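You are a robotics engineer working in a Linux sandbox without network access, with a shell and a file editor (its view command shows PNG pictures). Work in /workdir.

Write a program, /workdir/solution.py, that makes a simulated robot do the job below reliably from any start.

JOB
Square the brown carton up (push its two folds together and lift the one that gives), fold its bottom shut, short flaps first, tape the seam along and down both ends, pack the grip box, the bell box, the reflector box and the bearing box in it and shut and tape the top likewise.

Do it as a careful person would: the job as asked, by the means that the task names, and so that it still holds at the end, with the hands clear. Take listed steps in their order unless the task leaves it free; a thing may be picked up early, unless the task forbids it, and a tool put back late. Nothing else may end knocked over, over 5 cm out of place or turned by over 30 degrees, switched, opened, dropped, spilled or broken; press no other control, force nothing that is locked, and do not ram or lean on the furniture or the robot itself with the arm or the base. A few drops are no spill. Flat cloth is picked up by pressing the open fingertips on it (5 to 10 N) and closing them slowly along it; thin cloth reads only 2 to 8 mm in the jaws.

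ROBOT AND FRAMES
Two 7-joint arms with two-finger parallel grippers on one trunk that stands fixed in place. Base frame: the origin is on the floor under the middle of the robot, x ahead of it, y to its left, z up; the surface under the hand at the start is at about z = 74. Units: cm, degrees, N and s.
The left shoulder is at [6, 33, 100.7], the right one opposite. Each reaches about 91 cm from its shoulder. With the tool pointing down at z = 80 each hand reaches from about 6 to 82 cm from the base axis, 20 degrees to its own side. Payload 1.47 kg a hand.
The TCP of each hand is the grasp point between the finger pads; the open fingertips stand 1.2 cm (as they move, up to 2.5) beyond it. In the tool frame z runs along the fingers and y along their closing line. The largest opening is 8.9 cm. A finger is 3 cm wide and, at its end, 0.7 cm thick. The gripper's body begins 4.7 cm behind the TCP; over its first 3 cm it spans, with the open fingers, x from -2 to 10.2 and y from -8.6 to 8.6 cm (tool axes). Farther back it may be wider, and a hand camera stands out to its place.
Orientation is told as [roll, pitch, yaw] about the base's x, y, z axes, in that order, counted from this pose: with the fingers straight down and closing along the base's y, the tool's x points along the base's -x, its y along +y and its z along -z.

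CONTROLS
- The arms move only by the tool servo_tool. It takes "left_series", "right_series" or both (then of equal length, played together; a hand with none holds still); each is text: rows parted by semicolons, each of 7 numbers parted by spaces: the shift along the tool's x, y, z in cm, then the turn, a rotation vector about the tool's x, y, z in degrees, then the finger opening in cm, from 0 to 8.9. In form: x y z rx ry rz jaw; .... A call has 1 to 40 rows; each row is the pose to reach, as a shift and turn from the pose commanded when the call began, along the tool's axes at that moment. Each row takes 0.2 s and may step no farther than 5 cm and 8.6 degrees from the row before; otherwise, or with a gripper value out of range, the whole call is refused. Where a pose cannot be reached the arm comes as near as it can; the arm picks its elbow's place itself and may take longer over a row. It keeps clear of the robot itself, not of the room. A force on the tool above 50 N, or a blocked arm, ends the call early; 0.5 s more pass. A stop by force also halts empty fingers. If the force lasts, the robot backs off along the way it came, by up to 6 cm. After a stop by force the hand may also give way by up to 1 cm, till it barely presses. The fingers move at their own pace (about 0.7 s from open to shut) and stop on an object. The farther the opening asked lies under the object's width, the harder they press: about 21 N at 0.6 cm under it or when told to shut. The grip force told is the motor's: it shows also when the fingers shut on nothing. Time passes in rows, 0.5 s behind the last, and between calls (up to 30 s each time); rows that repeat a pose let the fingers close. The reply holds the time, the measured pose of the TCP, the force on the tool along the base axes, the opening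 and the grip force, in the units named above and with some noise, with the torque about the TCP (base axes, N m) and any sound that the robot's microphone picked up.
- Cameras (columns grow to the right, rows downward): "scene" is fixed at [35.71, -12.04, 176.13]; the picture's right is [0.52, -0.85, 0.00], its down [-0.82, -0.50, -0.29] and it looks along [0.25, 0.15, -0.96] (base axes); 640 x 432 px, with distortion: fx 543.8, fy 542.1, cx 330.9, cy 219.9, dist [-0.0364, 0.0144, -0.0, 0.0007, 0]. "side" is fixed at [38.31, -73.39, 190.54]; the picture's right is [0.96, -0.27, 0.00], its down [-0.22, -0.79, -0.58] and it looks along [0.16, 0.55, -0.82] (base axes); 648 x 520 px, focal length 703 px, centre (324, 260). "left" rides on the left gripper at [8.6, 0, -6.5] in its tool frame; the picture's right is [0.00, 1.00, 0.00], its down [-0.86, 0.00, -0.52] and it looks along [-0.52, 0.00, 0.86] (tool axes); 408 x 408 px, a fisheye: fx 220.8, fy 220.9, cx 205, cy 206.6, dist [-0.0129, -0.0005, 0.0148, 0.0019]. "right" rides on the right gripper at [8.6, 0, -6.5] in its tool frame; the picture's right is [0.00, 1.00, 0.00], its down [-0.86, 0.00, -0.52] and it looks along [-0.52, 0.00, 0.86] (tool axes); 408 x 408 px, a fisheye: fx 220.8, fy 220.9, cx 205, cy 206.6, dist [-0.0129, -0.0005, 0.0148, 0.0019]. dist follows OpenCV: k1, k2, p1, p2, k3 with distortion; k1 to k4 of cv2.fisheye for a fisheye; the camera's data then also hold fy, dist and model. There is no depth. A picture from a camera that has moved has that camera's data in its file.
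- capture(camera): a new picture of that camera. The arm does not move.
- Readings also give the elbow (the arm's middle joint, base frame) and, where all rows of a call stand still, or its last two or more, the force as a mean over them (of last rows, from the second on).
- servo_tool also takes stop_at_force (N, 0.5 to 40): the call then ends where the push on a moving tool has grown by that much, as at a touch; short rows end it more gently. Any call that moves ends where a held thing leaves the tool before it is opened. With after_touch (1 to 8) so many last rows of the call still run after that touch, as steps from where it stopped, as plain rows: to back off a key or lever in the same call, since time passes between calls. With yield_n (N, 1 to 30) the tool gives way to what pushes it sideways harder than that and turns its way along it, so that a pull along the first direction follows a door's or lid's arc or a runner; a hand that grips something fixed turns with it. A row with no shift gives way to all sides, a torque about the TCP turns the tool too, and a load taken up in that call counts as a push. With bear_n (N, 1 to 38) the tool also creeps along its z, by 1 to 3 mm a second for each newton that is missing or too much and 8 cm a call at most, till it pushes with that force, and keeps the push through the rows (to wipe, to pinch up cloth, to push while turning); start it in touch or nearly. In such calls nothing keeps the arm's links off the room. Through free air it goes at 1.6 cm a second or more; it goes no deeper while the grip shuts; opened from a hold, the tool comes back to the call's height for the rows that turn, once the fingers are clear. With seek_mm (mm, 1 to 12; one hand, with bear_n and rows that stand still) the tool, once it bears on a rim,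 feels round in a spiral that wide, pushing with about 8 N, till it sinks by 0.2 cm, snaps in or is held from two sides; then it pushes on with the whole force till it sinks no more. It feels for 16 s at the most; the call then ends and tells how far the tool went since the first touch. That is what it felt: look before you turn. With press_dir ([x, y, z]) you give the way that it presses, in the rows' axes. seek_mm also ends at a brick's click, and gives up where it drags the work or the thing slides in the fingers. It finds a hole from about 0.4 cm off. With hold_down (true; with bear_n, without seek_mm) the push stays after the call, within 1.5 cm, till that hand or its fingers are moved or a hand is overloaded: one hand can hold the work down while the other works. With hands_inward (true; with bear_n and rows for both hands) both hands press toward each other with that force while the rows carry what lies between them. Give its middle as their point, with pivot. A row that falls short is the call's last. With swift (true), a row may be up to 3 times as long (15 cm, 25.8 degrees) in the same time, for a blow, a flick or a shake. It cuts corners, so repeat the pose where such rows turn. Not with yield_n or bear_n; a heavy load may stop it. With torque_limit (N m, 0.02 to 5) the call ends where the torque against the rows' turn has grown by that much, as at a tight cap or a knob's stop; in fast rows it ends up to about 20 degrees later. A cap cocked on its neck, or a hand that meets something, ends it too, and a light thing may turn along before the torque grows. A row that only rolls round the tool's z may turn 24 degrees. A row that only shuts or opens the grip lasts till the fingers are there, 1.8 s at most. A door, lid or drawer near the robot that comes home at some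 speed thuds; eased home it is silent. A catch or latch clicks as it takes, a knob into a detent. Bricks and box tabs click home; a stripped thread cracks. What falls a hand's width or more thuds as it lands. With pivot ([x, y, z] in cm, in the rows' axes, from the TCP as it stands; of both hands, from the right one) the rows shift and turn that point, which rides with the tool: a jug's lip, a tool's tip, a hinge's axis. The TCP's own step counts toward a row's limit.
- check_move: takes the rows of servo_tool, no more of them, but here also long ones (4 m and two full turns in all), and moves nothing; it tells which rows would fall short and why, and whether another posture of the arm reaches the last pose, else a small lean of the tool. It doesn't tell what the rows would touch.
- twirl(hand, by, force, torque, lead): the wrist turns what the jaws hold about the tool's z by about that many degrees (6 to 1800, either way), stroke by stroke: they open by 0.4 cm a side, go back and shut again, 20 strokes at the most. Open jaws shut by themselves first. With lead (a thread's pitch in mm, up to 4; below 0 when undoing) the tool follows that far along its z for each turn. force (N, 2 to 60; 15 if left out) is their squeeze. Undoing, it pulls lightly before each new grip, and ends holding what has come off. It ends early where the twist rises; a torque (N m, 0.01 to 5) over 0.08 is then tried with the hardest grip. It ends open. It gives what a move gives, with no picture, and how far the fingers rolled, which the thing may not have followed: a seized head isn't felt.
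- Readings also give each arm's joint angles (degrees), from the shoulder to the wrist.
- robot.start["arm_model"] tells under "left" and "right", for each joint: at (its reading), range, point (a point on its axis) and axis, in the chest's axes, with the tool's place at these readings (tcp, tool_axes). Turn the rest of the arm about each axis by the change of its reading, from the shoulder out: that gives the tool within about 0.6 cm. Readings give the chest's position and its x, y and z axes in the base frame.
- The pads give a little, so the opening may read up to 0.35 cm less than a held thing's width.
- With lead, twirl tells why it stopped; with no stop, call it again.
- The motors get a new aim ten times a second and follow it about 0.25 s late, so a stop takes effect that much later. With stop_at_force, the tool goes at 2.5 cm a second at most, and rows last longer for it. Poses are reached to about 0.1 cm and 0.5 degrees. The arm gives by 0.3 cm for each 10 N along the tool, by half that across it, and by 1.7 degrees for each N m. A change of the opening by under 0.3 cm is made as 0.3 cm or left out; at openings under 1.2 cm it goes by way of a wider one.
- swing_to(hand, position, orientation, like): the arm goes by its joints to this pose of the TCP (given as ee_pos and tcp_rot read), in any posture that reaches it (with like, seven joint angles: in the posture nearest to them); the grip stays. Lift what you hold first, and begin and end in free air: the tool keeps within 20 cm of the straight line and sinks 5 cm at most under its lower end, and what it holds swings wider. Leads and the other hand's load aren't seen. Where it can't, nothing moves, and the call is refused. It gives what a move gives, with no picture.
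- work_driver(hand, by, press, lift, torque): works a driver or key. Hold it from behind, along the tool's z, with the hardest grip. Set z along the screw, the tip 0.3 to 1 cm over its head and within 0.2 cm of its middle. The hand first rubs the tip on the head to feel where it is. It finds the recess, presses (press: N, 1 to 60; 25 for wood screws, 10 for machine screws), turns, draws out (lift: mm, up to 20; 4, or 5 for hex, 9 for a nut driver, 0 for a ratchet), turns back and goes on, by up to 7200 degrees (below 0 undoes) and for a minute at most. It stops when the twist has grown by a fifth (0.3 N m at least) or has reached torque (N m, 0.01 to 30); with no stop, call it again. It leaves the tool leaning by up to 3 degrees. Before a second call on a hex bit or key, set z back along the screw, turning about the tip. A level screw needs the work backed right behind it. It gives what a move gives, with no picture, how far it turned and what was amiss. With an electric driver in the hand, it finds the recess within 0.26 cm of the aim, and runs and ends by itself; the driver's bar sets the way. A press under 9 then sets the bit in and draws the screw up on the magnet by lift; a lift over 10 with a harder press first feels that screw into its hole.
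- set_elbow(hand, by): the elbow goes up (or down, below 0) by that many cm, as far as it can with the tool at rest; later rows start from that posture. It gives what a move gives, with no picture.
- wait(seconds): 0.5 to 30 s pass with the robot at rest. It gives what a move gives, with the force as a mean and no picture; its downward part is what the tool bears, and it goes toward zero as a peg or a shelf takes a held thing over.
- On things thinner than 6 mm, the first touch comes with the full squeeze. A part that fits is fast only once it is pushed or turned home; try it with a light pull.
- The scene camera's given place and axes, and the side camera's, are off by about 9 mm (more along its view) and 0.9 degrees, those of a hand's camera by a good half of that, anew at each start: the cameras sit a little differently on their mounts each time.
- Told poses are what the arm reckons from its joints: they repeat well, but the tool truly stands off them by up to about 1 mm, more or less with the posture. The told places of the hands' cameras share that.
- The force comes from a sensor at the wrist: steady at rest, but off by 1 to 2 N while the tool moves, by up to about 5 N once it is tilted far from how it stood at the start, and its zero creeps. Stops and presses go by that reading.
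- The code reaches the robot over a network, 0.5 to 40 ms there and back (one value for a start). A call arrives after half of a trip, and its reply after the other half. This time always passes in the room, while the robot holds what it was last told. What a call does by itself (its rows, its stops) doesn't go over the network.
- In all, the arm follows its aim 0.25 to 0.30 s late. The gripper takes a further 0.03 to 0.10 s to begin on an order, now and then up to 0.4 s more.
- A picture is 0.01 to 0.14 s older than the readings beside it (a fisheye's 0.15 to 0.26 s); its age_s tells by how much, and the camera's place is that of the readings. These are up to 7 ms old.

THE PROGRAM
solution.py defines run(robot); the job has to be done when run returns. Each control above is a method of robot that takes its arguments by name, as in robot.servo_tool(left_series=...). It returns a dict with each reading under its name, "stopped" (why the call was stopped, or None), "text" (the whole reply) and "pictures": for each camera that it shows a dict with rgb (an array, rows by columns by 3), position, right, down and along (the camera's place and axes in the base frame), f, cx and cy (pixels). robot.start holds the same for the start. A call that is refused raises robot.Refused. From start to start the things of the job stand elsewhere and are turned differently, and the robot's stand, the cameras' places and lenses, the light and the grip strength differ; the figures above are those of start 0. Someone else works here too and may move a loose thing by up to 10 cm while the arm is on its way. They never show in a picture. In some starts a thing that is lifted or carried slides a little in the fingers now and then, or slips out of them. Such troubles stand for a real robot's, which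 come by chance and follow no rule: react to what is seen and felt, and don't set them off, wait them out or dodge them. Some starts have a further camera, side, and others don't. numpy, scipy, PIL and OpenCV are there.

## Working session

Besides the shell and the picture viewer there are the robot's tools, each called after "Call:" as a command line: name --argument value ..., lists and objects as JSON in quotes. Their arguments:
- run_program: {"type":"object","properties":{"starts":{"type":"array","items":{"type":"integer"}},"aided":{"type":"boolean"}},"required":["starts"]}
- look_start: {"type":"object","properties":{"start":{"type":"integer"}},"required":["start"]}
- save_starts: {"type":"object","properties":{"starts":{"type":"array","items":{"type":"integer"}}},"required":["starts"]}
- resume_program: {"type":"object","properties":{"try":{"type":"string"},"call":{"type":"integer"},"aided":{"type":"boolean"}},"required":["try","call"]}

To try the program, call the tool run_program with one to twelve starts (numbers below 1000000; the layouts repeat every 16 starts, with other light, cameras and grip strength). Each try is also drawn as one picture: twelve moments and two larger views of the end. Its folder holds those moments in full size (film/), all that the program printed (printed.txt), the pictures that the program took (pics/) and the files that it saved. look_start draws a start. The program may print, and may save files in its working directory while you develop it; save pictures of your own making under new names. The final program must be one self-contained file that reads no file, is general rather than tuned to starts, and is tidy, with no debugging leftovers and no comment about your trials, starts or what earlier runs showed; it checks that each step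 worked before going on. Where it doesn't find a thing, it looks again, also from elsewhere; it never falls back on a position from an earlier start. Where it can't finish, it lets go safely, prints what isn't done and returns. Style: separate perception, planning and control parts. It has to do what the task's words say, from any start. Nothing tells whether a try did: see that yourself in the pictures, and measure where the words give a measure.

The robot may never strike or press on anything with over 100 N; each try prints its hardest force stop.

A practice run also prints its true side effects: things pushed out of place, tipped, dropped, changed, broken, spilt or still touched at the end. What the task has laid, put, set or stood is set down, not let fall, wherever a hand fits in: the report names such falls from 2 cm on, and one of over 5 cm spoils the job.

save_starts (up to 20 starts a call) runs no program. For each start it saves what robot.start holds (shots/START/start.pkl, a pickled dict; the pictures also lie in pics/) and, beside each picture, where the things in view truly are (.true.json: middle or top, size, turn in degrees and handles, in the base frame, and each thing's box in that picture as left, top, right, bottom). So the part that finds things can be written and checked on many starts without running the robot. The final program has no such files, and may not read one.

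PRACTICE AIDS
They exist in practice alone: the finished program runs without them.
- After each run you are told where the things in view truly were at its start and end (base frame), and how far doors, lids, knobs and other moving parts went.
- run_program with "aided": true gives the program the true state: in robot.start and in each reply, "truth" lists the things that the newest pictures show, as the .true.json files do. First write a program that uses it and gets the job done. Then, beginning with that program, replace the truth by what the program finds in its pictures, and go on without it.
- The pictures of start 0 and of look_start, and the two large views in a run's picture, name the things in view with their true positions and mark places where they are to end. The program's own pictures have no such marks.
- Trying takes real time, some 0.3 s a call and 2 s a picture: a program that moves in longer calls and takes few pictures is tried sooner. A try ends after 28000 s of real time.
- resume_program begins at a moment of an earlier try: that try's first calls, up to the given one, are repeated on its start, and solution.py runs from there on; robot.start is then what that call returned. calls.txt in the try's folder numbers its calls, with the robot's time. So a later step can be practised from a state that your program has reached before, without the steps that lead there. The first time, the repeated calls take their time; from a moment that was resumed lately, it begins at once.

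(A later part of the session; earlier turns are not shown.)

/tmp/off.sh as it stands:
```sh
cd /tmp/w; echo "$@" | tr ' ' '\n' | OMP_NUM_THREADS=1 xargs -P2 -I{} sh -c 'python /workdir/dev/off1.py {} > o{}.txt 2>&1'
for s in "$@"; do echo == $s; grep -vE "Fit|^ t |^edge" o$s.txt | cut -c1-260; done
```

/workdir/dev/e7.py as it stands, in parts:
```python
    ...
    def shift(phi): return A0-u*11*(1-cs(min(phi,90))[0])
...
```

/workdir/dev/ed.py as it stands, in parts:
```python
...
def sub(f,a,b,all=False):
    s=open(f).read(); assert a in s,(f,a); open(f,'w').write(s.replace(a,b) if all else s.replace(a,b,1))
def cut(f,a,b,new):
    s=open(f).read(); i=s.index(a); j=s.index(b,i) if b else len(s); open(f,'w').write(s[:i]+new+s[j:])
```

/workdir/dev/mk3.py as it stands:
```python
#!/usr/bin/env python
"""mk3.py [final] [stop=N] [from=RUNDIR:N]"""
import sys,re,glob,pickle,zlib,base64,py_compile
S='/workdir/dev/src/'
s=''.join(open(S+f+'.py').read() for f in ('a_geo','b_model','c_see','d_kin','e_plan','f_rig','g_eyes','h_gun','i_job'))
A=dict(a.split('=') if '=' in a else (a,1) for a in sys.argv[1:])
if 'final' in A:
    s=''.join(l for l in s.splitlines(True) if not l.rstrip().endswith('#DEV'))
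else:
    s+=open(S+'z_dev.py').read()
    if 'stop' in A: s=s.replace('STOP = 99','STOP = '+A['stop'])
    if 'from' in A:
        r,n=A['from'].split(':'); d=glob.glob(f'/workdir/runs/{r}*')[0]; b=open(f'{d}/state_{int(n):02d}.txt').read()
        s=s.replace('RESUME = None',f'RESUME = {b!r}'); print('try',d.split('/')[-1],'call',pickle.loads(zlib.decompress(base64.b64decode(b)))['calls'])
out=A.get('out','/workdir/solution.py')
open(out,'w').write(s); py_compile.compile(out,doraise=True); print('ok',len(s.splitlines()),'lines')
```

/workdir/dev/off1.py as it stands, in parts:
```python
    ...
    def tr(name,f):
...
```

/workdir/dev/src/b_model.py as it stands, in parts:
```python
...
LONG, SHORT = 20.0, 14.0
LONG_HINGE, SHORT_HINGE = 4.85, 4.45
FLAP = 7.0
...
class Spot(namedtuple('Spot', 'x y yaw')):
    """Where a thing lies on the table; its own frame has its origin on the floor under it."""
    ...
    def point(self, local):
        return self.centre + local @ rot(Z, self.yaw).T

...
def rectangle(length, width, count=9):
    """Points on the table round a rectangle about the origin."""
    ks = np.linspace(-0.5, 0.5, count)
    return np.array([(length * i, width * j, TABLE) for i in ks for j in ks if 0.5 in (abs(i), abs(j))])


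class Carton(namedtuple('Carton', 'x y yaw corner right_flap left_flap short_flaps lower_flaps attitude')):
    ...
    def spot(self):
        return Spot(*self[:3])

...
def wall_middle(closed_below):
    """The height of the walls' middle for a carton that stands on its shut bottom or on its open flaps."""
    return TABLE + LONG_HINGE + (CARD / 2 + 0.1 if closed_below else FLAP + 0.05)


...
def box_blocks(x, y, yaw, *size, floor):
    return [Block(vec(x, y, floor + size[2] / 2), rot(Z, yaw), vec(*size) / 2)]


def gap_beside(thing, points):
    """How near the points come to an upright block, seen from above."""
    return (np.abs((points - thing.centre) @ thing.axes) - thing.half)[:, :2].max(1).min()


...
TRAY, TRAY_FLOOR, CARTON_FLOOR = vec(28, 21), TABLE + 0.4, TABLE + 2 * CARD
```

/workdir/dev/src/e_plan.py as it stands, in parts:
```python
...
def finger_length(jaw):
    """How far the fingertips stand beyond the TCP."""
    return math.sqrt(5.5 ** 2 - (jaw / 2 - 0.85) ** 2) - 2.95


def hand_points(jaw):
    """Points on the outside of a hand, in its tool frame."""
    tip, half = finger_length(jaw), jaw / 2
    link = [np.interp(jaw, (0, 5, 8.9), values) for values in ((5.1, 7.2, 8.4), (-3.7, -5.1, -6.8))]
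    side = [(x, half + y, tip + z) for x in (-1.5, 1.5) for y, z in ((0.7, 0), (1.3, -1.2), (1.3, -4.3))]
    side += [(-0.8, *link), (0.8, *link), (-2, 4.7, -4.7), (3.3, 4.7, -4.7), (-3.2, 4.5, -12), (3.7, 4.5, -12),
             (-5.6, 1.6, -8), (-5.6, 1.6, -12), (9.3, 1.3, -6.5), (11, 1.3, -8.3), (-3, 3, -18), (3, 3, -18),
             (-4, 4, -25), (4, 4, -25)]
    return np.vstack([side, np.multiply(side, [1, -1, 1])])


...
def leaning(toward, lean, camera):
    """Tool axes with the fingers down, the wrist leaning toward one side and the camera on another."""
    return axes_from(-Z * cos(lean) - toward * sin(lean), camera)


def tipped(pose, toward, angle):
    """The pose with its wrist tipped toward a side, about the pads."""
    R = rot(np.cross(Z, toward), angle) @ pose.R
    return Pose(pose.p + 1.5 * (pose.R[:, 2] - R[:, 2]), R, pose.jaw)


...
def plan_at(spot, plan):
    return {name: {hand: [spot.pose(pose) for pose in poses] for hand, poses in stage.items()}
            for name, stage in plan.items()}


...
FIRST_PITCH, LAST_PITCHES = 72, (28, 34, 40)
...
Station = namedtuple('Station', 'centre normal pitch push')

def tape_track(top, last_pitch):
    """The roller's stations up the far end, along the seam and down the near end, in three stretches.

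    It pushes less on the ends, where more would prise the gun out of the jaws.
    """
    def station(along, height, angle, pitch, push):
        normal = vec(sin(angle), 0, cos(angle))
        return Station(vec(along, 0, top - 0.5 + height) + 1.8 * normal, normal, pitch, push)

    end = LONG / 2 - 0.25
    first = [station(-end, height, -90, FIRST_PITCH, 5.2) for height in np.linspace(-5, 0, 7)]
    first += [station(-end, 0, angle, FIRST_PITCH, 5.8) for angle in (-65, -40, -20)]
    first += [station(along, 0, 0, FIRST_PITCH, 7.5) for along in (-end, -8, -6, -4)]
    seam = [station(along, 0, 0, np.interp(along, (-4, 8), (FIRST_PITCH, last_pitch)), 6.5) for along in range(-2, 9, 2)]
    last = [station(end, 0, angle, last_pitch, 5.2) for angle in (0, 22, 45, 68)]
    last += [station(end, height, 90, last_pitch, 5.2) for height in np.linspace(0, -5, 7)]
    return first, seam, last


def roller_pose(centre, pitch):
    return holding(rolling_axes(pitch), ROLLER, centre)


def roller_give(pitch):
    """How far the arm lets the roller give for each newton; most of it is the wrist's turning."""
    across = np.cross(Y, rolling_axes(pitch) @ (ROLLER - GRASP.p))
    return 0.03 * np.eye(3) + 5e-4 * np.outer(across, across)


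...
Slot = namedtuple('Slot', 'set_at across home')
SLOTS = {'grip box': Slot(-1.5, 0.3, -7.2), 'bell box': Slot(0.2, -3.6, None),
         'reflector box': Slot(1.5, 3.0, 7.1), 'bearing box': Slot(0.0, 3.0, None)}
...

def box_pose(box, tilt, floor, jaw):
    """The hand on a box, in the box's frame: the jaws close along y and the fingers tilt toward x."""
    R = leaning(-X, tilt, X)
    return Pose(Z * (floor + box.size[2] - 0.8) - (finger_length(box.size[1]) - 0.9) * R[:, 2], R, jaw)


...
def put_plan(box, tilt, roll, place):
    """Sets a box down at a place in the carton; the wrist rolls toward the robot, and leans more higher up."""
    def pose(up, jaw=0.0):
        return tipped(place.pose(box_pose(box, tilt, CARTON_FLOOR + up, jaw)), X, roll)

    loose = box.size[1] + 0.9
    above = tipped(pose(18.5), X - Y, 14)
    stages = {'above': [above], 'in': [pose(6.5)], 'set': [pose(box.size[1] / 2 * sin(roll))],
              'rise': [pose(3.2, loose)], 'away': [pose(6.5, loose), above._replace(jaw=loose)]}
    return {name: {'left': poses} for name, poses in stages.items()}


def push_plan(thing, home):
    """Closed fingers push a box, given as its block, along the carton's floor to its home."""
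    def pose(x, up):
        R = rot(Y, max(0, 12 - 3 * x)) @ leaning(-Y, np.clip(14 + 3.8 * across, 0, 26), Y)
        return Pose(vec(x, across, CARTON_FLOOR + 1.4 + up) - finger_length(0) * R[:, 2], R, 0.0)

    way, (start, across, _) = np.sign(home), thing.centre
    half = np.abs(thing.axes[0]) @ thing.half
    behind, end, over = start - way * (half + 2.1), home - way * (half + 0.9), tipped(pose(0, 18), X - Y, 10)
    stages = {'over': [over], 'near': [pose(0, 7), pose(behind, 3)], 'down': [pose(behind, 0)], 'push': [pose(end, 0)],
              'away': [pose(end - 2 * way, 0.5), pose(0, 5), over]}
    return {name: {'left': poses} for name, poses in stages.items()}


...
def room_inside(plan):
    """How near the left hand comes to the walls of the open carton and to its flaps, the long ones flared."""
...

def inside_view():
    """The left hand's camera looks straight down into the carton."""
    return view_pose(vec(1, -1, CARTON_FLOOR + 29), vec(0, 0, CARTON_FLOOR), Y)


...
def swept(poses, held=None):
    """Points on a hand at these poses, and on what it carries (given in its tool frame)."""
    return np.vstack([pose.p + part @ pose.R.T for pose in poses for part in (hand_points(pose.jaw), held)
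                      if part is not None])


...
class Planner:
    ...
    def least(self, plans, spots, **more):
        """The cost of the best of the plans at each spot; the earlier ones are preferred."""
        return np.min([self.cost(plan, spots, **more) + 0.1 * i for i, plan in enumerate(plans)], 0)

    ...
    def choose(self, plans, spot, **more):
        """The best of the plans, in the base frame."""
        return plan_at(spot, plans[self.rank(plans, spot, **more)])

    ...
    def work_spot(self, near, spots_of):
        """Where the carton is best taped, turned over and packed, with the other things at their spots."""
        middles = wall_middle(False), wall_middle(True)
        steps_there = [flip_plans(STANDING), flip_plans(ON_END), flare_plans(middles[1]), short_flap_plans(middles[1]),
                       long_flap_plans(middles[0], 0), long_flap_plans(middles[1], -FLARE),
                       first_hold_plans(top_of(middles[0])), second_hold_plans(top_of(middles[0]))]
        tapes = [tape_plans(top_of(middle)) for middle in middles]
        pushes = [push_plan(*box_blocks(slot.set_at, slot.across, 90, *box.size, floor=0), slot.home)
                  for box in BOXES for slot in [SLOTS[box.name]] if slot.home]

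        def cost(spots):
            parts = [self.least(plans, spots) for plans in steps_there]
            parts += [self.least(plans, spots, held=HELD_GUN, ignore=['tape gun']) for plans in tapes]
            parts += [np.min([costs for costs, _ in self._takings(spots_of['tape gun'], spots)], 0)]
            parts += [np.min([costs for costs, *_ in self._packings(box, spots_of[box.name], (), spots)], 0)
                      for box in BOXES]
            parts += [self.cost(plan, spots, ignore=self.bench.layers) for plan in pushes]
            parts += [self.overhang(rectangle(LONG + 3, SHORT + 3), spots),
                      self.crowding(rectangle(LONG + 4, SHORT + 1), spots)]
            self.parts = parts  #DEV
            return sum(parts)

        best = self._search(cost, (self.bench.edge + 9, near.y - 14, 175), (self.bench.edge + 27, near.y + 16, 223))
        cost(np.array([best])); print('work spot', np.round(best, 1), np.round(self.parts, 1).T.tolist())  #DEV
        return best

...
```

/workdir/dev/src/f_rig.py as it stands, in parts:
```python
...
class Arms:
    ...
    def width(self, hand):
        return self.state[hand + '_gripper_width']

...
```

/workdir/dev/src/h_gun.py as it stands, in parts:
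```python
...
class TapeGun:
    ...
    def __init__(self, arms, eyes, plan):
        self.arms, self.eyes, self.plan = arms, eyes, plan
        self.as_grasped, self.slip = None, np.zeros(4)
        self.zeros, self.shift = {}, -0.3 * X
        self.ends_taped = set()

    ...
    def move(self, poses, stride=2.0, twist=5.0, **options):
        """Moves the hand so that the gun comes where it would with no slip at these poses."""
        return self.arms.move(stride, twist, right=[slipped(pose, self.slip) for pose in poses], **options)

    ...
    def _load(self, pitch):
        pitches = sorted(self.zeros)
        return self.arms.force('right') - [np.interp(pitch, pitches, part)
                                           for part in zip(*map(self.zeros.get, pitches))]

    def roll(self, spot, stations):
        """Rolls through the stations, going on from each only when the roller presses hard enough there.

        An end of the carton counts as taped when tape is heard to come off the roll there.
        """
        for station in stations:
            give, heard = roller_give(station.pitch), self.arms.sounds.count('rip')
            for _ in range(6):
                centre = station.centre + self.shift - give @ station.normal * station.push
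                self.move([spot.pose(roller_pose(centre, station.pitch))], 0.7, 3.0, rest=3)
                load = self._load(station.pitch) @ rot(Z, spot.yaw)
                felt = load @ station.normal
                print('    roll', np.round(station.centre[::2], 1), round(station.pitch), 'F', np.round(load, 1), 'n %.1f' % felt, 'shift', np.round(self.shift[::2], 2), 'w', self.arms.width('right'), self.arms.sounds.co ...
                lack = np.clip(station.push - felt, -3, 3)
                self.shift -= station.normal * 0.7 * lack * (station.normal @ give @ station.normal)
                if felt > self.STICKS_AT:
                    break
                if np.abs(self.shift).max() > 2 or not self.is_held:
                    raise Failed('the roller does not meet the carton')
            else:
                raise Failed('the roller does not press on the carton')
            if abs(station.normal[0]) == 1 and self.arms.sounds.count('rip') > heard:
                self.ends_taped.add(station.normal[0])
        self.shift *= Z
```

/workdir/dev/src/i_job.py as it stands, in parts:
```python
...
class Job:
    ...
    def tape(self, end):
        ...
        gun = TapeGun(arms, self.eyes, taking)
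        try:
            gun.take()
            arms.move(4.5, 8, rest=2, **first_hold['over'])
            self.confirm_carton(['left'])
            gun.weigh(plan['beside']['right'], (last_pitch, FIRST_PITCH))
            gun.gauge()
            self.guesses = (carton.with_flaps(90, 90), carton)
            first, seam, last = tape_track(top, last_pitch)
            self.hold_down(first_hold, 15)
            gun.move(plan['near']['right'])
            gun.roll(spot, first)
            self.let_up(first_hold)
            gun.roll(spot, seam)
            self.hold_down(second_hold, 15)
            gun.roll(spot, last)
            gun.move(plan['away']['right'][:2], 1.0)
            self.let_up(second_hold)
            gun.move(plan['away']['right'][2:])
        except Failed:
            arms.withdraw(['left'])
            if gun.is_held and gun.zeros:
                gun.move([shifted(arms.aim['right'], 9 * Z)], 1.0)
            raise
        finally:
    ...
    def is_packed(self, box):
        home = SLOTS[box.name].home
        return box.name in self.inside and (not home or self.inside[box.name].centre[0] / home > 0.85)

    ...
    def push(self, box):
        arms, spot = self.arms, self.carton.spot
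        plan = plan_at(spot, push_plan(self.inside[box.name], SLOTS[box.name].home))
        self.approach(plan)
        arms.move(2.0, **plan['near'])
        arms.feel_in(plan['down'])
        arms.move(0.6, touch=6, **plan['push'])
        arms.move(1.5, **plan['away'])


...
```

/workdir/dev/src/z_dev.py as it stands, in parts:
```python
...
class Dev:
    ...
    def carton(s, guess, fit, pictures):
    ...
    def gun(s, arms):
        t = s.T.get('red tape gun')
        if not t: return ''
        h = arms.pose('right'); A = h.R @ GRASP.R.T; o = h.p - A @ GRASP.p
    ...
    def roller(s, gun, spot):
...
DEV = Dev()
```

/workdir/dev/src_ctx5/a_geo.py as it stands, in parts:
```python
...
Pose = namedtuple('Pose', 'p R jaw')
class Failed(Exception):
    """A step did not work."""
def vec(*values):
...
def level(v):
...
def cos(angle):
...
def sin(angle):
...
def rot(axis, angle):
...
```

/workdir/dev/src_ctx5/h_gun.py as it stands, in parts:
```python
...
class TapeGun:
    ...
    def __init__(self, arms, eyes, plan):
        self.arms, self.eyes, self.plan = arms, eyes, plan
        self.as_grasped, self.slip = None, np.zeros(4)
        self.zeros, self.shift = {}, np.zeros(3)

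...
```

```bash
cd /workdir; cp -r dev/src dev/src_ctx6; cat dev/ed.py; cat > /tmp/e1.py <<'EOF'
exec(open('/workdir/dev/ed.py').read())
sub('e_plan', "(-5.6, 1.6, -8), (-5.6, 1.6, -12), (9.3, 1.3, -6.5), (11, 1.3, -8.3), (-3, 3, -18), (3, 3, -18),\n             (-4, 4, -25), (4, 4, -25)]",
 "(-5.6, 1.6, -8), (-5.6, 1.6, -10), (-5.6, 1.6, -12), (9.3, 1.3, -6.5), (11, 1.3, -8.3), (-3, 3, -18),\n             (3, 3, -18), (-4, 4, -25), (4, 4, -25)]")
cut('e_plan', "def tape_track(top, last_pitch):", "def roller_pose(", '''def tape_track(top, last_pitch):
    """The roller's stations in four stretches: up the far end, along the seam, off its edge and down the near end.

    It pushes less on the ends, where more would prise the gun out of the jaws.
    """
    def station(along, height, angle, pitch, push):
        normal = vec(sin(angle), 0, cos(angle))
        return Station(vec(along, 0, top - 0.5 + height) + 1.8 * normal, normal, pitch, push)

    end = LONG / 2 - 0.25
    first = [station(-end, height, -90, FIRST_PITCH, 5.2) for height in np.linspace(-5, 0, 7)]
    first += [station(-end, 0, angle, FIRST_PITCH, 5.8) for angle in (-65, -40, -20)]
    first += [station(along, 0, 0, FIRST_PITCH, 7.5) for along in (-end, -8, -6, -4)]
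    seam = [station(along, 0, 0, np.interp(along, (-4, 8), (FIRST_PITCH, last_pitch)), 6.5) for along in range(-2, 9, 2)]
    edge = [station(along, 0, 0, last_pitch, 6.0) for along in (9, 11.8)] + [station(end + 0.8, 0.2, 90, last_pitch, 0)]
    last = [station(end - 0.1, height, 90, last_pitch, 5.2) for height in np.linspace(0.2, -5, 7)]
    return first, seam, edge, last


''')
cut('e_plan', "SLOTS = {", "def box_pose(", '''SLOTS = {'grip box': Slot((-1.3, -1.6, -1.9), 0.3, -7.3), 'bell box': Slot((0.2, 0.7, -0.3, 1.2, -0.8), -3.6, None),
         'reflector box': Slot((1.8, 1.5, 2.1), 3.0, 7.2), 'bearing box': Slot((0, 0.5, -0.5, 1.0, -1.0), 3.0, None)}
FLARE = 54


''')
cut('e_plan', "def push_plan(thing, home):", "def inside_view(", '''def room_inside(poses):
    """How near a hand comes to the walls of the open carton and to its flaps, the long ones flared."""
    points = swept(poses)
    above = points[:, 2] - wall_middle(True) - LONG_HINGE
    beside = SHORT / 2 - np.abs(points[:, 1])
    beside = np.maximum(np.maximum(beside, beside * cos(FLARE) + above * sin(FLARE)), above - FLAP * cos(FLARE))
    return min(beside.min(), np.maximum(LONG / 2 - np.abs(points[:, 0]), above - FLAP).min())


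def push_plans(thing, home):
    """Closed fingers push a box, given as its block, along the carton's floor to its home.

    The wrist leans toward the robot, more or less, and rolls as far aside as gives the hand most room.
    """
    def plan(lean, roll):
        def pose(x, up):
            R = rot(Y, max(0, lean * (1 - x / 4))) @ leaning(-Y, roll, Y)
            return Pose(vec(x, across, CARTON_FLOOR + 0.55 * height + up) - finger_length(0) * R[:, 2], R, 0.0)

        over = tipped(pose(0, 18), X - Y, 10)
        stages = {'over': [over], 'near': [pose(0, 7), pose(behind, 3)], 'down': [pose(behind, 0)],
                  'push': [pose(end, 0)], 'away': [pose(end - 2 * way, 0.5), pose(0, 5), over]}
        return {name: {'left': poses} for name, poses in stages.items()}

    way, (start, across, _), height = np.sign(home), thing.centre, 2 * thing.half[2]
    half = np.abs(thing.axes[0]) @ thing.half
    behind, end = start - way * (half + 1.9), home - way * half - (1.25 if way > 0 else -0.6)
    return [max((plan(lean, roll) for roll in range(0, 31, 2)),
                key=lambda plan: room_inside(plan['down']['left'] + plan['push']['left'])) for lean in (6, 9, 13)]


def free_places(box, packed):
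    """Places to set a box down in the carton beside the packed blocks, each after its cost."""
    def cost(place):
        points = np.vstack([place.point(body), place.point(fingers), place._replace(x=slot.home or place.x).point(body)])
        gap = min([(SHORT - length) / 2 - abs(place.y)] + [gap_beside(thing, points) for thing in packed])
        return 4 * math.exp(-gap / 0.3) + min(abs(place.y - slot.across), 3) + abs(place.x - slot.set_at[0]) / 2

    slot, (length, width, _) = SLOTS[box.name], box.size
    body, fingers = rectangle(length, width), rectangle(3, width + 3.2)
    places = [min((Spot(x, y, 90) for y in np.arange(-28, 29) * 0.15), key=cost) for x in slot.set_at]
    return [(cost(place), place) for place in places]


def put_choices(box, tilt, places):
    """The ways to put a box in with the hand at this tilt, each after its cost."""
    def tightness(plan):
        jaw = plan['rise']['left'][0].jaw
        room = room_inside([plan[name]['left'][0]._replace(jaw=jaw) for name in ('set', 'rise', 'in')])
        return 4 * math.exp(-room / 0.5)

    for roll in (-5, 0, 8):
        plans = [put_plan(box, tilt, roll, place) for _, place in places]
        costs = [cost + tightness(plan) for (cost, _), plan in zip(places, plans)]
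        if min(costs) < 9:
            yield min(costs) + tilt / 60 + abs(roll) / 10, plans[np.argmin(costs)]


''')
sub('e_plan', "'set': [pose(box.size[1] / 2 * sin(roll))]", "'set': [pose(box.size[1] / 2 * sin(abs(roll)))]")
sub('e_plan', """        pushes = [push_plan(*box_blocks(slot.set_at, slot.across, 90, *box.size, floor=0), slot.home)""",
 """        pushes = [push_plans(*box_blocks(slot.set_at[0], slot.across, 90, *box.size, floor=0), slot.home)""")
sub('e_plan', "parts += [self.cost(plan, spots, ignore=self.bench.layers) for plan in pushes]", "parts += [self.least(plans, spots, ignore=self.bench.layers) for plans in pushes]")
sub('i_job', """        arms, spot = self.arms, self.carton.spot
        plan = plan_at(spot, push_plan(self.inside[box.name], SLOTS[box.name].home))
""", """        arms, plans = self.arms, push_plans(self.inside[box.name], SLOTS[box.name].home)
        plan = self.planner.choose(plans, self.carton.spot, ignore=self.bench.layers)
""")
sub('i_job', "/ home > 0.85)", "/ home > 0.9)")
sub('i_job', "first, seam, last = tape_track", "first, seam, edge, last = tape_track")
sub('i_job', "            gun.roll(spot, last)\n", "            gun.glide(spot, edge)\n            gun.roll(spot, last)\n")
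cut('h_gun', "    def roll(self, spot, stations):", None, '') if False else None
s=open('/workdir/dev/src/h_gun.py').read()
s=s[:s.index("    def roll(self, spot, stations):")]+'''    def glide(self, spot, stations, stride=0.3):
        """Moves through the stations with the push that each asks for, without feeling for it."""
        self.move([spot.pose(roller_pose(centre + self.shift - roller_give(pitch) @ normal * push, pitch))
                   for centre, normal, pitch, push in stations], stride, 3.0, rest=3)

    def roll(self, spot, stations):
        """Rolls through the stations, going on from each only when the roller presses hard enough there.

        An end of the carton counts as taped when tape is heard to come off the roll there.
        """
        self.shift += 0.3 * level(stations[0].normal)
        for station in stations:
            normal, heard = station.normal, self.arms.sounds.count('rip')
            for _ in range(8):
                self.glide(spot, [station], 0.7)
                load = self._load(station.pitch) @ rot(Z, spot.yaw)
                felt = load @ normal
                print('    roll', np.round(station.centre[::2], 1), round(station.pitch), 'F', np.round(load, 1), 'n %.1f' % felt, 'shift', np.round(self.shift[::2], 2), 'w', self.arms.width('right'), self.arms.sounds.count('rip') - heard, 'L', np.round(self.arms.load('left'), 1), DEV.roller(self, spot))  #DEV
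                lack = np.clip(station.push - felt, -3, 3)
                self.shift -= normal * 0.7 * lack * (normal @ roller_give(station.pitch) @ normal)
                if np.abs(self.shift).max() > 2 or np.linalg.norm(load) > 14 or not self.is_held:
                    raise Failed('the roller does not meet the carton where it should')
                if felt > self.STICKS_AT:
                    break
            else:
                raise Failed('the roller does not press on the carton')
            if abs(normal[0]) == 1 and self.arms.sounds.count('rip') > heard:
                self.ends_taped.add(normal[0])
        self.shift *= Z
'''
s=s.replace("self.zeros, self.shift = {}, -0.3 * X","self.zeros, self.shift = {}, np.zeros(3)")
open('/workdir/dev/src/h_gun.py','w').write(s)
EOF
python /tmp/e1.py && python dev/mk3.py && cat /tmp/off.sh; cat dev/off1.py
```

```text
import os; os.chdir('/workdir/dev/src')
def sub(f,a,b,all=False):
    s=open(f).read(); assert a in s,(f,a); open(f,'w').write(s.replace(a,b) if all else s.replace(a,b,1))
def cut(f,a,b,new):
    s=open(f).read(); i=s.index(a); j=s.index(b,i) if b else len(s); open(f,'w').write(s[:i]+new+s[j:])
import io,sys,glob,pickle,time
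exec(open('/workdir/solution.py').read())
def plan_all(planner,bench,carton,spots):
    t=time.time()
    goal=planner.opening_spot(carton.spot); print(' t',round(time.time()-t,1))
    def tr(name,f):
        t=time.time()
        try:
            with contextlib.redirect_stdout(io.StringIO()) as o: r=f()
            c=o.getvalue().split()[-1] if o.getvalue() else ''
            P=[r] if isinstance(r,dict) else [r[0],plan_at(r[2],r[1])]; bad=[]
            for p in P:
              for k,st in p.items():
                for h,ps in st.items():
                    sp=min(planner.models[h].spare(q.p,q.R[:,2]) for q in ps)
                    if sp<0.8: bad.append(f'{k}/{h[0]} spare {sp:.1f}')
                    for L in bench.layers:
                        if L==name or (name in ('tape','gun') and L=='tape gun') or ('box' in name and L=='tray'): continue
                        cl=bench.clearance(swept(ps),np.zeros((1,3)),[x for x in bench.layers if x!=L])[0]
                        if cl<0.7: bad.append(f'{k}/{h[0]} {L} {cl:.1f}')
            if (c and float(c)>2.5) or bad: print(' ',name,c,'; '.join(bad))
            return r
        except Failed as e: print(name,'FAILED',e)
    if goal!=carton.spot: tr('slide',lambda:planner.choose(slide_plans(carton.spot,goal),HERE))
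    tr('open',lambda:planner.choose([opening_plan()],goal))
    tr('over',lambda:planner.choose([overbend_plan(FOLD-OPENING_SHIFT,30)],goal))
    tube=Spot(*goal.point(X*(FOLD-OPENING_SHIFT-10))[:2],goal.yaw)
    tr('stand',lambda:planner.choose(stand_up_plans(),tube))
    tr('short',lambda:planner.choose(short_flap_plans(wall_middle(False)),tube))
    t=time.time(); w=planner.work_spot(tube,spots); print(' t',round(time.time()-t,1))
    tr('drag',lambda:planner.choose([pinch_plan(wall_middle(False),planner.way(tube,w))],HERE))
    tr('long',lambda:planner.choose(long_flap_plans(wall_middle(False),0),w))
    tr('reshort',lambda:planner.choose(short_flap_plans(wall_middle(False)),w))
    for shut in (False,True):
        top=top_of(wall_middle(shut))
        p=tr('tape',lambda:planner.choose(tape_plans(top),w,held=HELD_GUN,ignore=['tape gun']))
        if p: tr('gun',lambda:planner.taking(spots['tape gun'],FLAT_CARTON.at(w),p))
        h=tr('hold2',lambda:planner.choose(second_hold_plans(top),w))
        if h: tr('hold1',lambda:planner.choose(first_hold_plans(top),w,then=[h]))
    tr('flip1',lambda:planner.choose(flip_plans(STANDING),w)); tr('flip2',lambda:planner.choose(flip_plans(ON_END),w))
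    tr('flare',lambda:planner.choose(flare_plans(wall_middle(True)),w))
    c=Carton(*w,90,-55,-55,0,90,STANDING)
    packed=[]
    for b in BOXES:
        r=tr(b.name,lambda:(*planner.packing(b,spots[b.name],packed,c),w)); bench.forget(b.name)
        if r:
            q=r[1]['set']['left'][0]; pads=q.p+(finger_length(b.size[1])-.9)*q.R[:,2]; print('     ',b.name,'at',pads[:2],'z',q.R[:,2],'room %.1f'%room_inside(r[1]))
            if SLOTS[b.name].home: tr('push',lambda:planner.choose([push_plan(*box_blocks(pads[0],pads[1],90,*b.size,floor=0),SLOTS[b.name].home)],w,ignore=bench.layers))
            packed+=box_blocks(SLOTS[b.name].home or pads[0],pads[1],90,*b.size,floor=CARTON_FLOOR)
    tr('short2',lambda:planner.choose(short_flap_plans(wall_middle(True)),w))
    tr('long2',lambda:planner.choose(long_flap_plans(wall_middle(True),-55),w))
if __name__=='__main__':
  for f in sorted(glob.glob(f'/workdir/runs/03[01]_start{sys.argv[1]}/survey.pkl')):
    out,st=pickle.load(open(f,'rb'))
    M={h:np.zeros(6) for h in HANDS}; P=[Picture(o[2],M[o[1]]) for o in out[1:]]
    t=time.time()
    fit=fit_carton(P[:2],FLAT_CARTON.at(Spot(60,-15,90)),35,90); print(f,fit,time.time()-t)
    c=FLAT_CARTON.at(fit.spot.facing(90))
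    fit=fit_outline(P,c.shape,CARTON_TINT,c[:3],[3,3,10],list(M.values())); c=c.at(fit.spot); print(fit)
    bench=Bench(P[:2],c.spot); spots={}
    fit=fit_gun(P[1:2],Spot(55,-45,0),30,180); print('gun',fit); bench.note_gun(fit.spot); spots['tape gun']=fit.spot
    for b in BOXES:
        fit=fit_box(P[:1]+P[2:5],b,Spot(62,15,0),TRAY_FLOOR,30); print(b.name,fit); bench.note_box(b,fit.spot); spots[b.name]=fit.spot
    bench.note_tray(np.median([spots[b.name] for b in BOXES],0))
    print('edge',bench.edge,time.time()-t)
    B=bench; im = np.clip(B.rgb * 120, 0, 255).astype(np.uint8)[..., ::-1].copy()
    for k, (h, d) in B.layers.items():
        cs = cv2.findContours((d <= 0).astype(np.uint8), cv2.RETR_EXTERNAL, cv2.CHAIN_APPROX_NONE)[0]
        cv2.drawContours(im, cs, -1, {'board': (255, 0, 0), 'other things': (255, 0, 255), 'tray': (0, 255, 255)}.get(k, (0, 255, 0)), 1)
    im[int((B.edge - B.CORNER[0]) / B.CELL)] = (0, 0, 255); cv2.imwrite(f'/tmp/w/b{sys.argv[1]}.png', im[::-1, ::-1])
    plan_all(Planner({h:ArmModel(h,st) for h in HANDS},bench),bench,c,spots)Traceback (most recent call last):
  File "/tmp/e1.py", line 2, in <module>
    sub('e_plan', "(-5.6, 1.6, -8), (-5.6, 1.6, -12), (9.3, 1.3, -6.5), (11, 1.3, -8.3), (-3, 3, -18), (3, 3, -18),\n             (-4, 4, -25), (4, 4, -25)]",
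    ~~~^^^^^^^^^^^^^^^^^^^^^^^^^^^^^^^^^^^^^^^^^^^^^^^^^^^^^^^^^^^^^^^^^^^^^^^^^^^^^^^^^^^^^^^^^^^^^^^^^^^^^^^^^^^^^^^^^^^^^^^^^^^^^^^^^^^^^^^^^^^^^^^^^^^^^^^
     "(-5.6, 1.6, -8), (-5.6, 1.6, -10), (-5.6, 1.6, -12), (9.3, 1.3, -6.5), (11, 1.3, -8.3), (-3, 3, -18),\n             (3, 3, -18), (-4, 4, -25), (4, 4, -25)]")
     ^^^^^^^^^^^^^^^^^^^^^^^^^^^^^^^^^^^^^^^^^^^^^^^^^^^^^^^^^^^^^^^^^^^^^^^^^^^^^^^^^^^^^^^^^^^^^^^^^^^^^^^^^^^^^^^^^^^^^^^^^^^^^^^^^^^^^^^^^^^^^^^^^^^^^^^^^^^^^^
  File "<string>", line 3, in sub
FileNotFoundError: [Errno 2] No such file or directory: 'e_plan'
```

```bash
cd /workdir; cat > dev/ed.py <<'EOF'
import os; os.chdir('/workdir/dev/src')
def _f(f): return f if f.endswith('.py') else f+'.py'
def sub(f,a,b,all=False):
    f=_f(f); s=open(f).read(); assert a in s,(f,a); open(f,'w').write(s.replace(a,b) if all else s.replace(a,b,1))
def cut(f,a,b,new):
    f=_f(f); s=open(f).read(); i=s.index(a); j=s.index(b,i) if b else len(s); open(f,'w').write(s[:i]+new+s[j:])
EOF
python /tmp/e1.py && python dev/mk3.py && python - <<'EOF'
s=open('/workdir/dev/off1.py').read()
s=s.replace("%room_inside(r[1]))","%room_inside([r[1][k]['left'][0]._replace(jaw=b.size[1]+.9) for k in ('set','rise','in')]))")
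s=s.replace("tr('push',lambda:planner.choose([push_plan(*box_blocks(pads[0],pads[1],90,*b.size,floor=0),SLOTS[b.name].home)],w,ignore=bench.layers))","pp=push_plans(*box_blocks(pads[0],pads[1],90,*b.size,floor=0),SLOTS[b.name].home); print('      push room',[round(room_inside(p['down']['left']+p['push']['left']),2) for p in pp]); tr('push',lambda:planner.choose(pp,w,ignore=bench.layers))")
open('/workdir/dev/off1.py','w').write(s)
EOF
cat /tmp/off.sh; sh /tmp/off.sh 7 4 8 2>&1 | cut -c1-200
```

```text
ok 2240 lines
cd /tmp/w; echo "$@" | tr ' ' '\n' | OMP_NUM_THREADS=1 xargs -P2 -I{} sh -c 'python /workdir/dev/off1.py {} > o{}.txt 2>&1'
for s in "$@"; do echo == $s; grep -vE "Fit|^ t |^edge" o$s.txt | cut -c1-260; done
== 7
opening spot [[66.7, -28.2, 55.7], [57.0, -25.5, 93.3]] [[132158.9, 132160.0, 132287.5, 132158.8, 0.2, 0.8, 0.2, 0.0], [9.8, 4.7, 23.5, 12.2, 4.0, 2.3, 2.4, 1.7]]
  slide 8.2 over/l spare -0.1; near/l spare -0.2; press/l spare -0.3; slide/l spare -0.3
  open 9.8 down/l tray 0.5; down/l tray rim 0.5
  over 4.7 over/l spare 0.7; raise/l spare 0.4
  stand 25.5 loose/r spare 0.6; away/r spare -1.4
  short 12.2 away/l spare -0.8
work spot [ 60.5 -20.2 183. ] [[0.6, 0.7, 0.1, 0.2, 0.1, 0.0, 0.0, 0.0, 1.2, 2.0, 0.4, 10.0, 5.7, 11.3, 3.5, 2.2, 1.0, 4.2, 0.0]]
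  grip box 10.0 
      grip box at [-1.29  0.3 ] z [-0.13  0.28 -0.95] room -0.0
      push room [np.float64(0.92), np.float64(0.56), np.float64(-0.03)]
  bell box 5.8 
      bell box at [ 0.22 -3.6 ] z [-0.14  0.07 -0.99] room 0.7
  reflector box 29.3 
      reflector box at [1.5 3. ] z [-0.13  0.34 -0.93] room 0.4
      push room [np.float64(1.11), np.float64(1.09), np.float64(0.85)]
  bearing box 3.7 
      bearing box at [0.01 3.  ] z [-0.13  0.41 -0.9 ] room 1.0
== 4
opening spot [[66.2, -24.7, 92.7], [56.5, -18.7, 93.3]] [[11.1, 822.4, 6707.3, 2286.1, 0.0, 0.0, 0.0, 0.0], [1.1, 0.2, 1.8, 0.3, 4.0, 0.1, 0.0, 1.1]]
work spot [ 61.  -15.  185.7] [[0.6, 0.6, 0.0, 0.2, 0.0, 0.0, 0.0, 0.0, 2.1, 1.8, 0.6, 4.7, 2.9, 7.1, 2.8, 0.4, 0.2, 2.2, 0.0]]
  grip box 4.7 
      grip box at [-1.29  0.3 ] z [-0.14  0.21 -0.97] room 0.7
      push room [np.float64(0.92), np.float64(0.56), np.float64(-0.03)]
  bell box 2.8 
      bell box at [ 0.22 -3.6 ] z [-0.14  0.   -0.99] room 1.3
  reflector box 7.3 
      reflector box at [1.5 3. ] z [ 0.    0.34 -0.94] room 1.2
      push room [np.float64(1.11), np.float64(1.09), np.float64(0.85)]
  bearing box 2.9 
      bearing box at [0. 3.] z [ 0.    0.41 -0.91] room 1.0
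== 8
opening spot [[64.1, -12.4, 62.5], [58.0, -9.8, 83.3]] [[60.3, 446.2, 132161.0, 1324.7, 0.0, 0.0, 0.0, 0.0], [0.0, 0.0, 0.3, 0.1, 0.0, 0.0, 0.0, 1.0]]
work spot [ 63.   -1.1 177.7] [[0.4, 0.6, 0.0, 0.4, 0.0, 0.0, 0.0, 0.0, 1.4, 2.0, 0.0, 3.1, 1.4, 6.8, 0.8, 0.0, 0.0, 0.0, 0.0]]
  reshort 3.2 
  grip box 3.1 
      grip box at [-1.3  0.3] z [ 0.    0.14 -0.99] room 0.8
      push room [np.float64(0.92), np.float64(0.56), np.float64(-0.03)]
      bell box at [ 0.2 -3.6] z [ 0.  0. -1.] room 1.3
  reflector box 11.5 down/l tray rim 0.5
      reflector box at [1.5 3. ] z [ 0.    0.34 -0.94] room 1.2
      push room [np.float64(1.11), np.float64(1.09), np.float64(0.85)]
      bearing box at [0. 3.] z [ 0.    0.34 -0.94] room 1.5
  short2 2.9 
```

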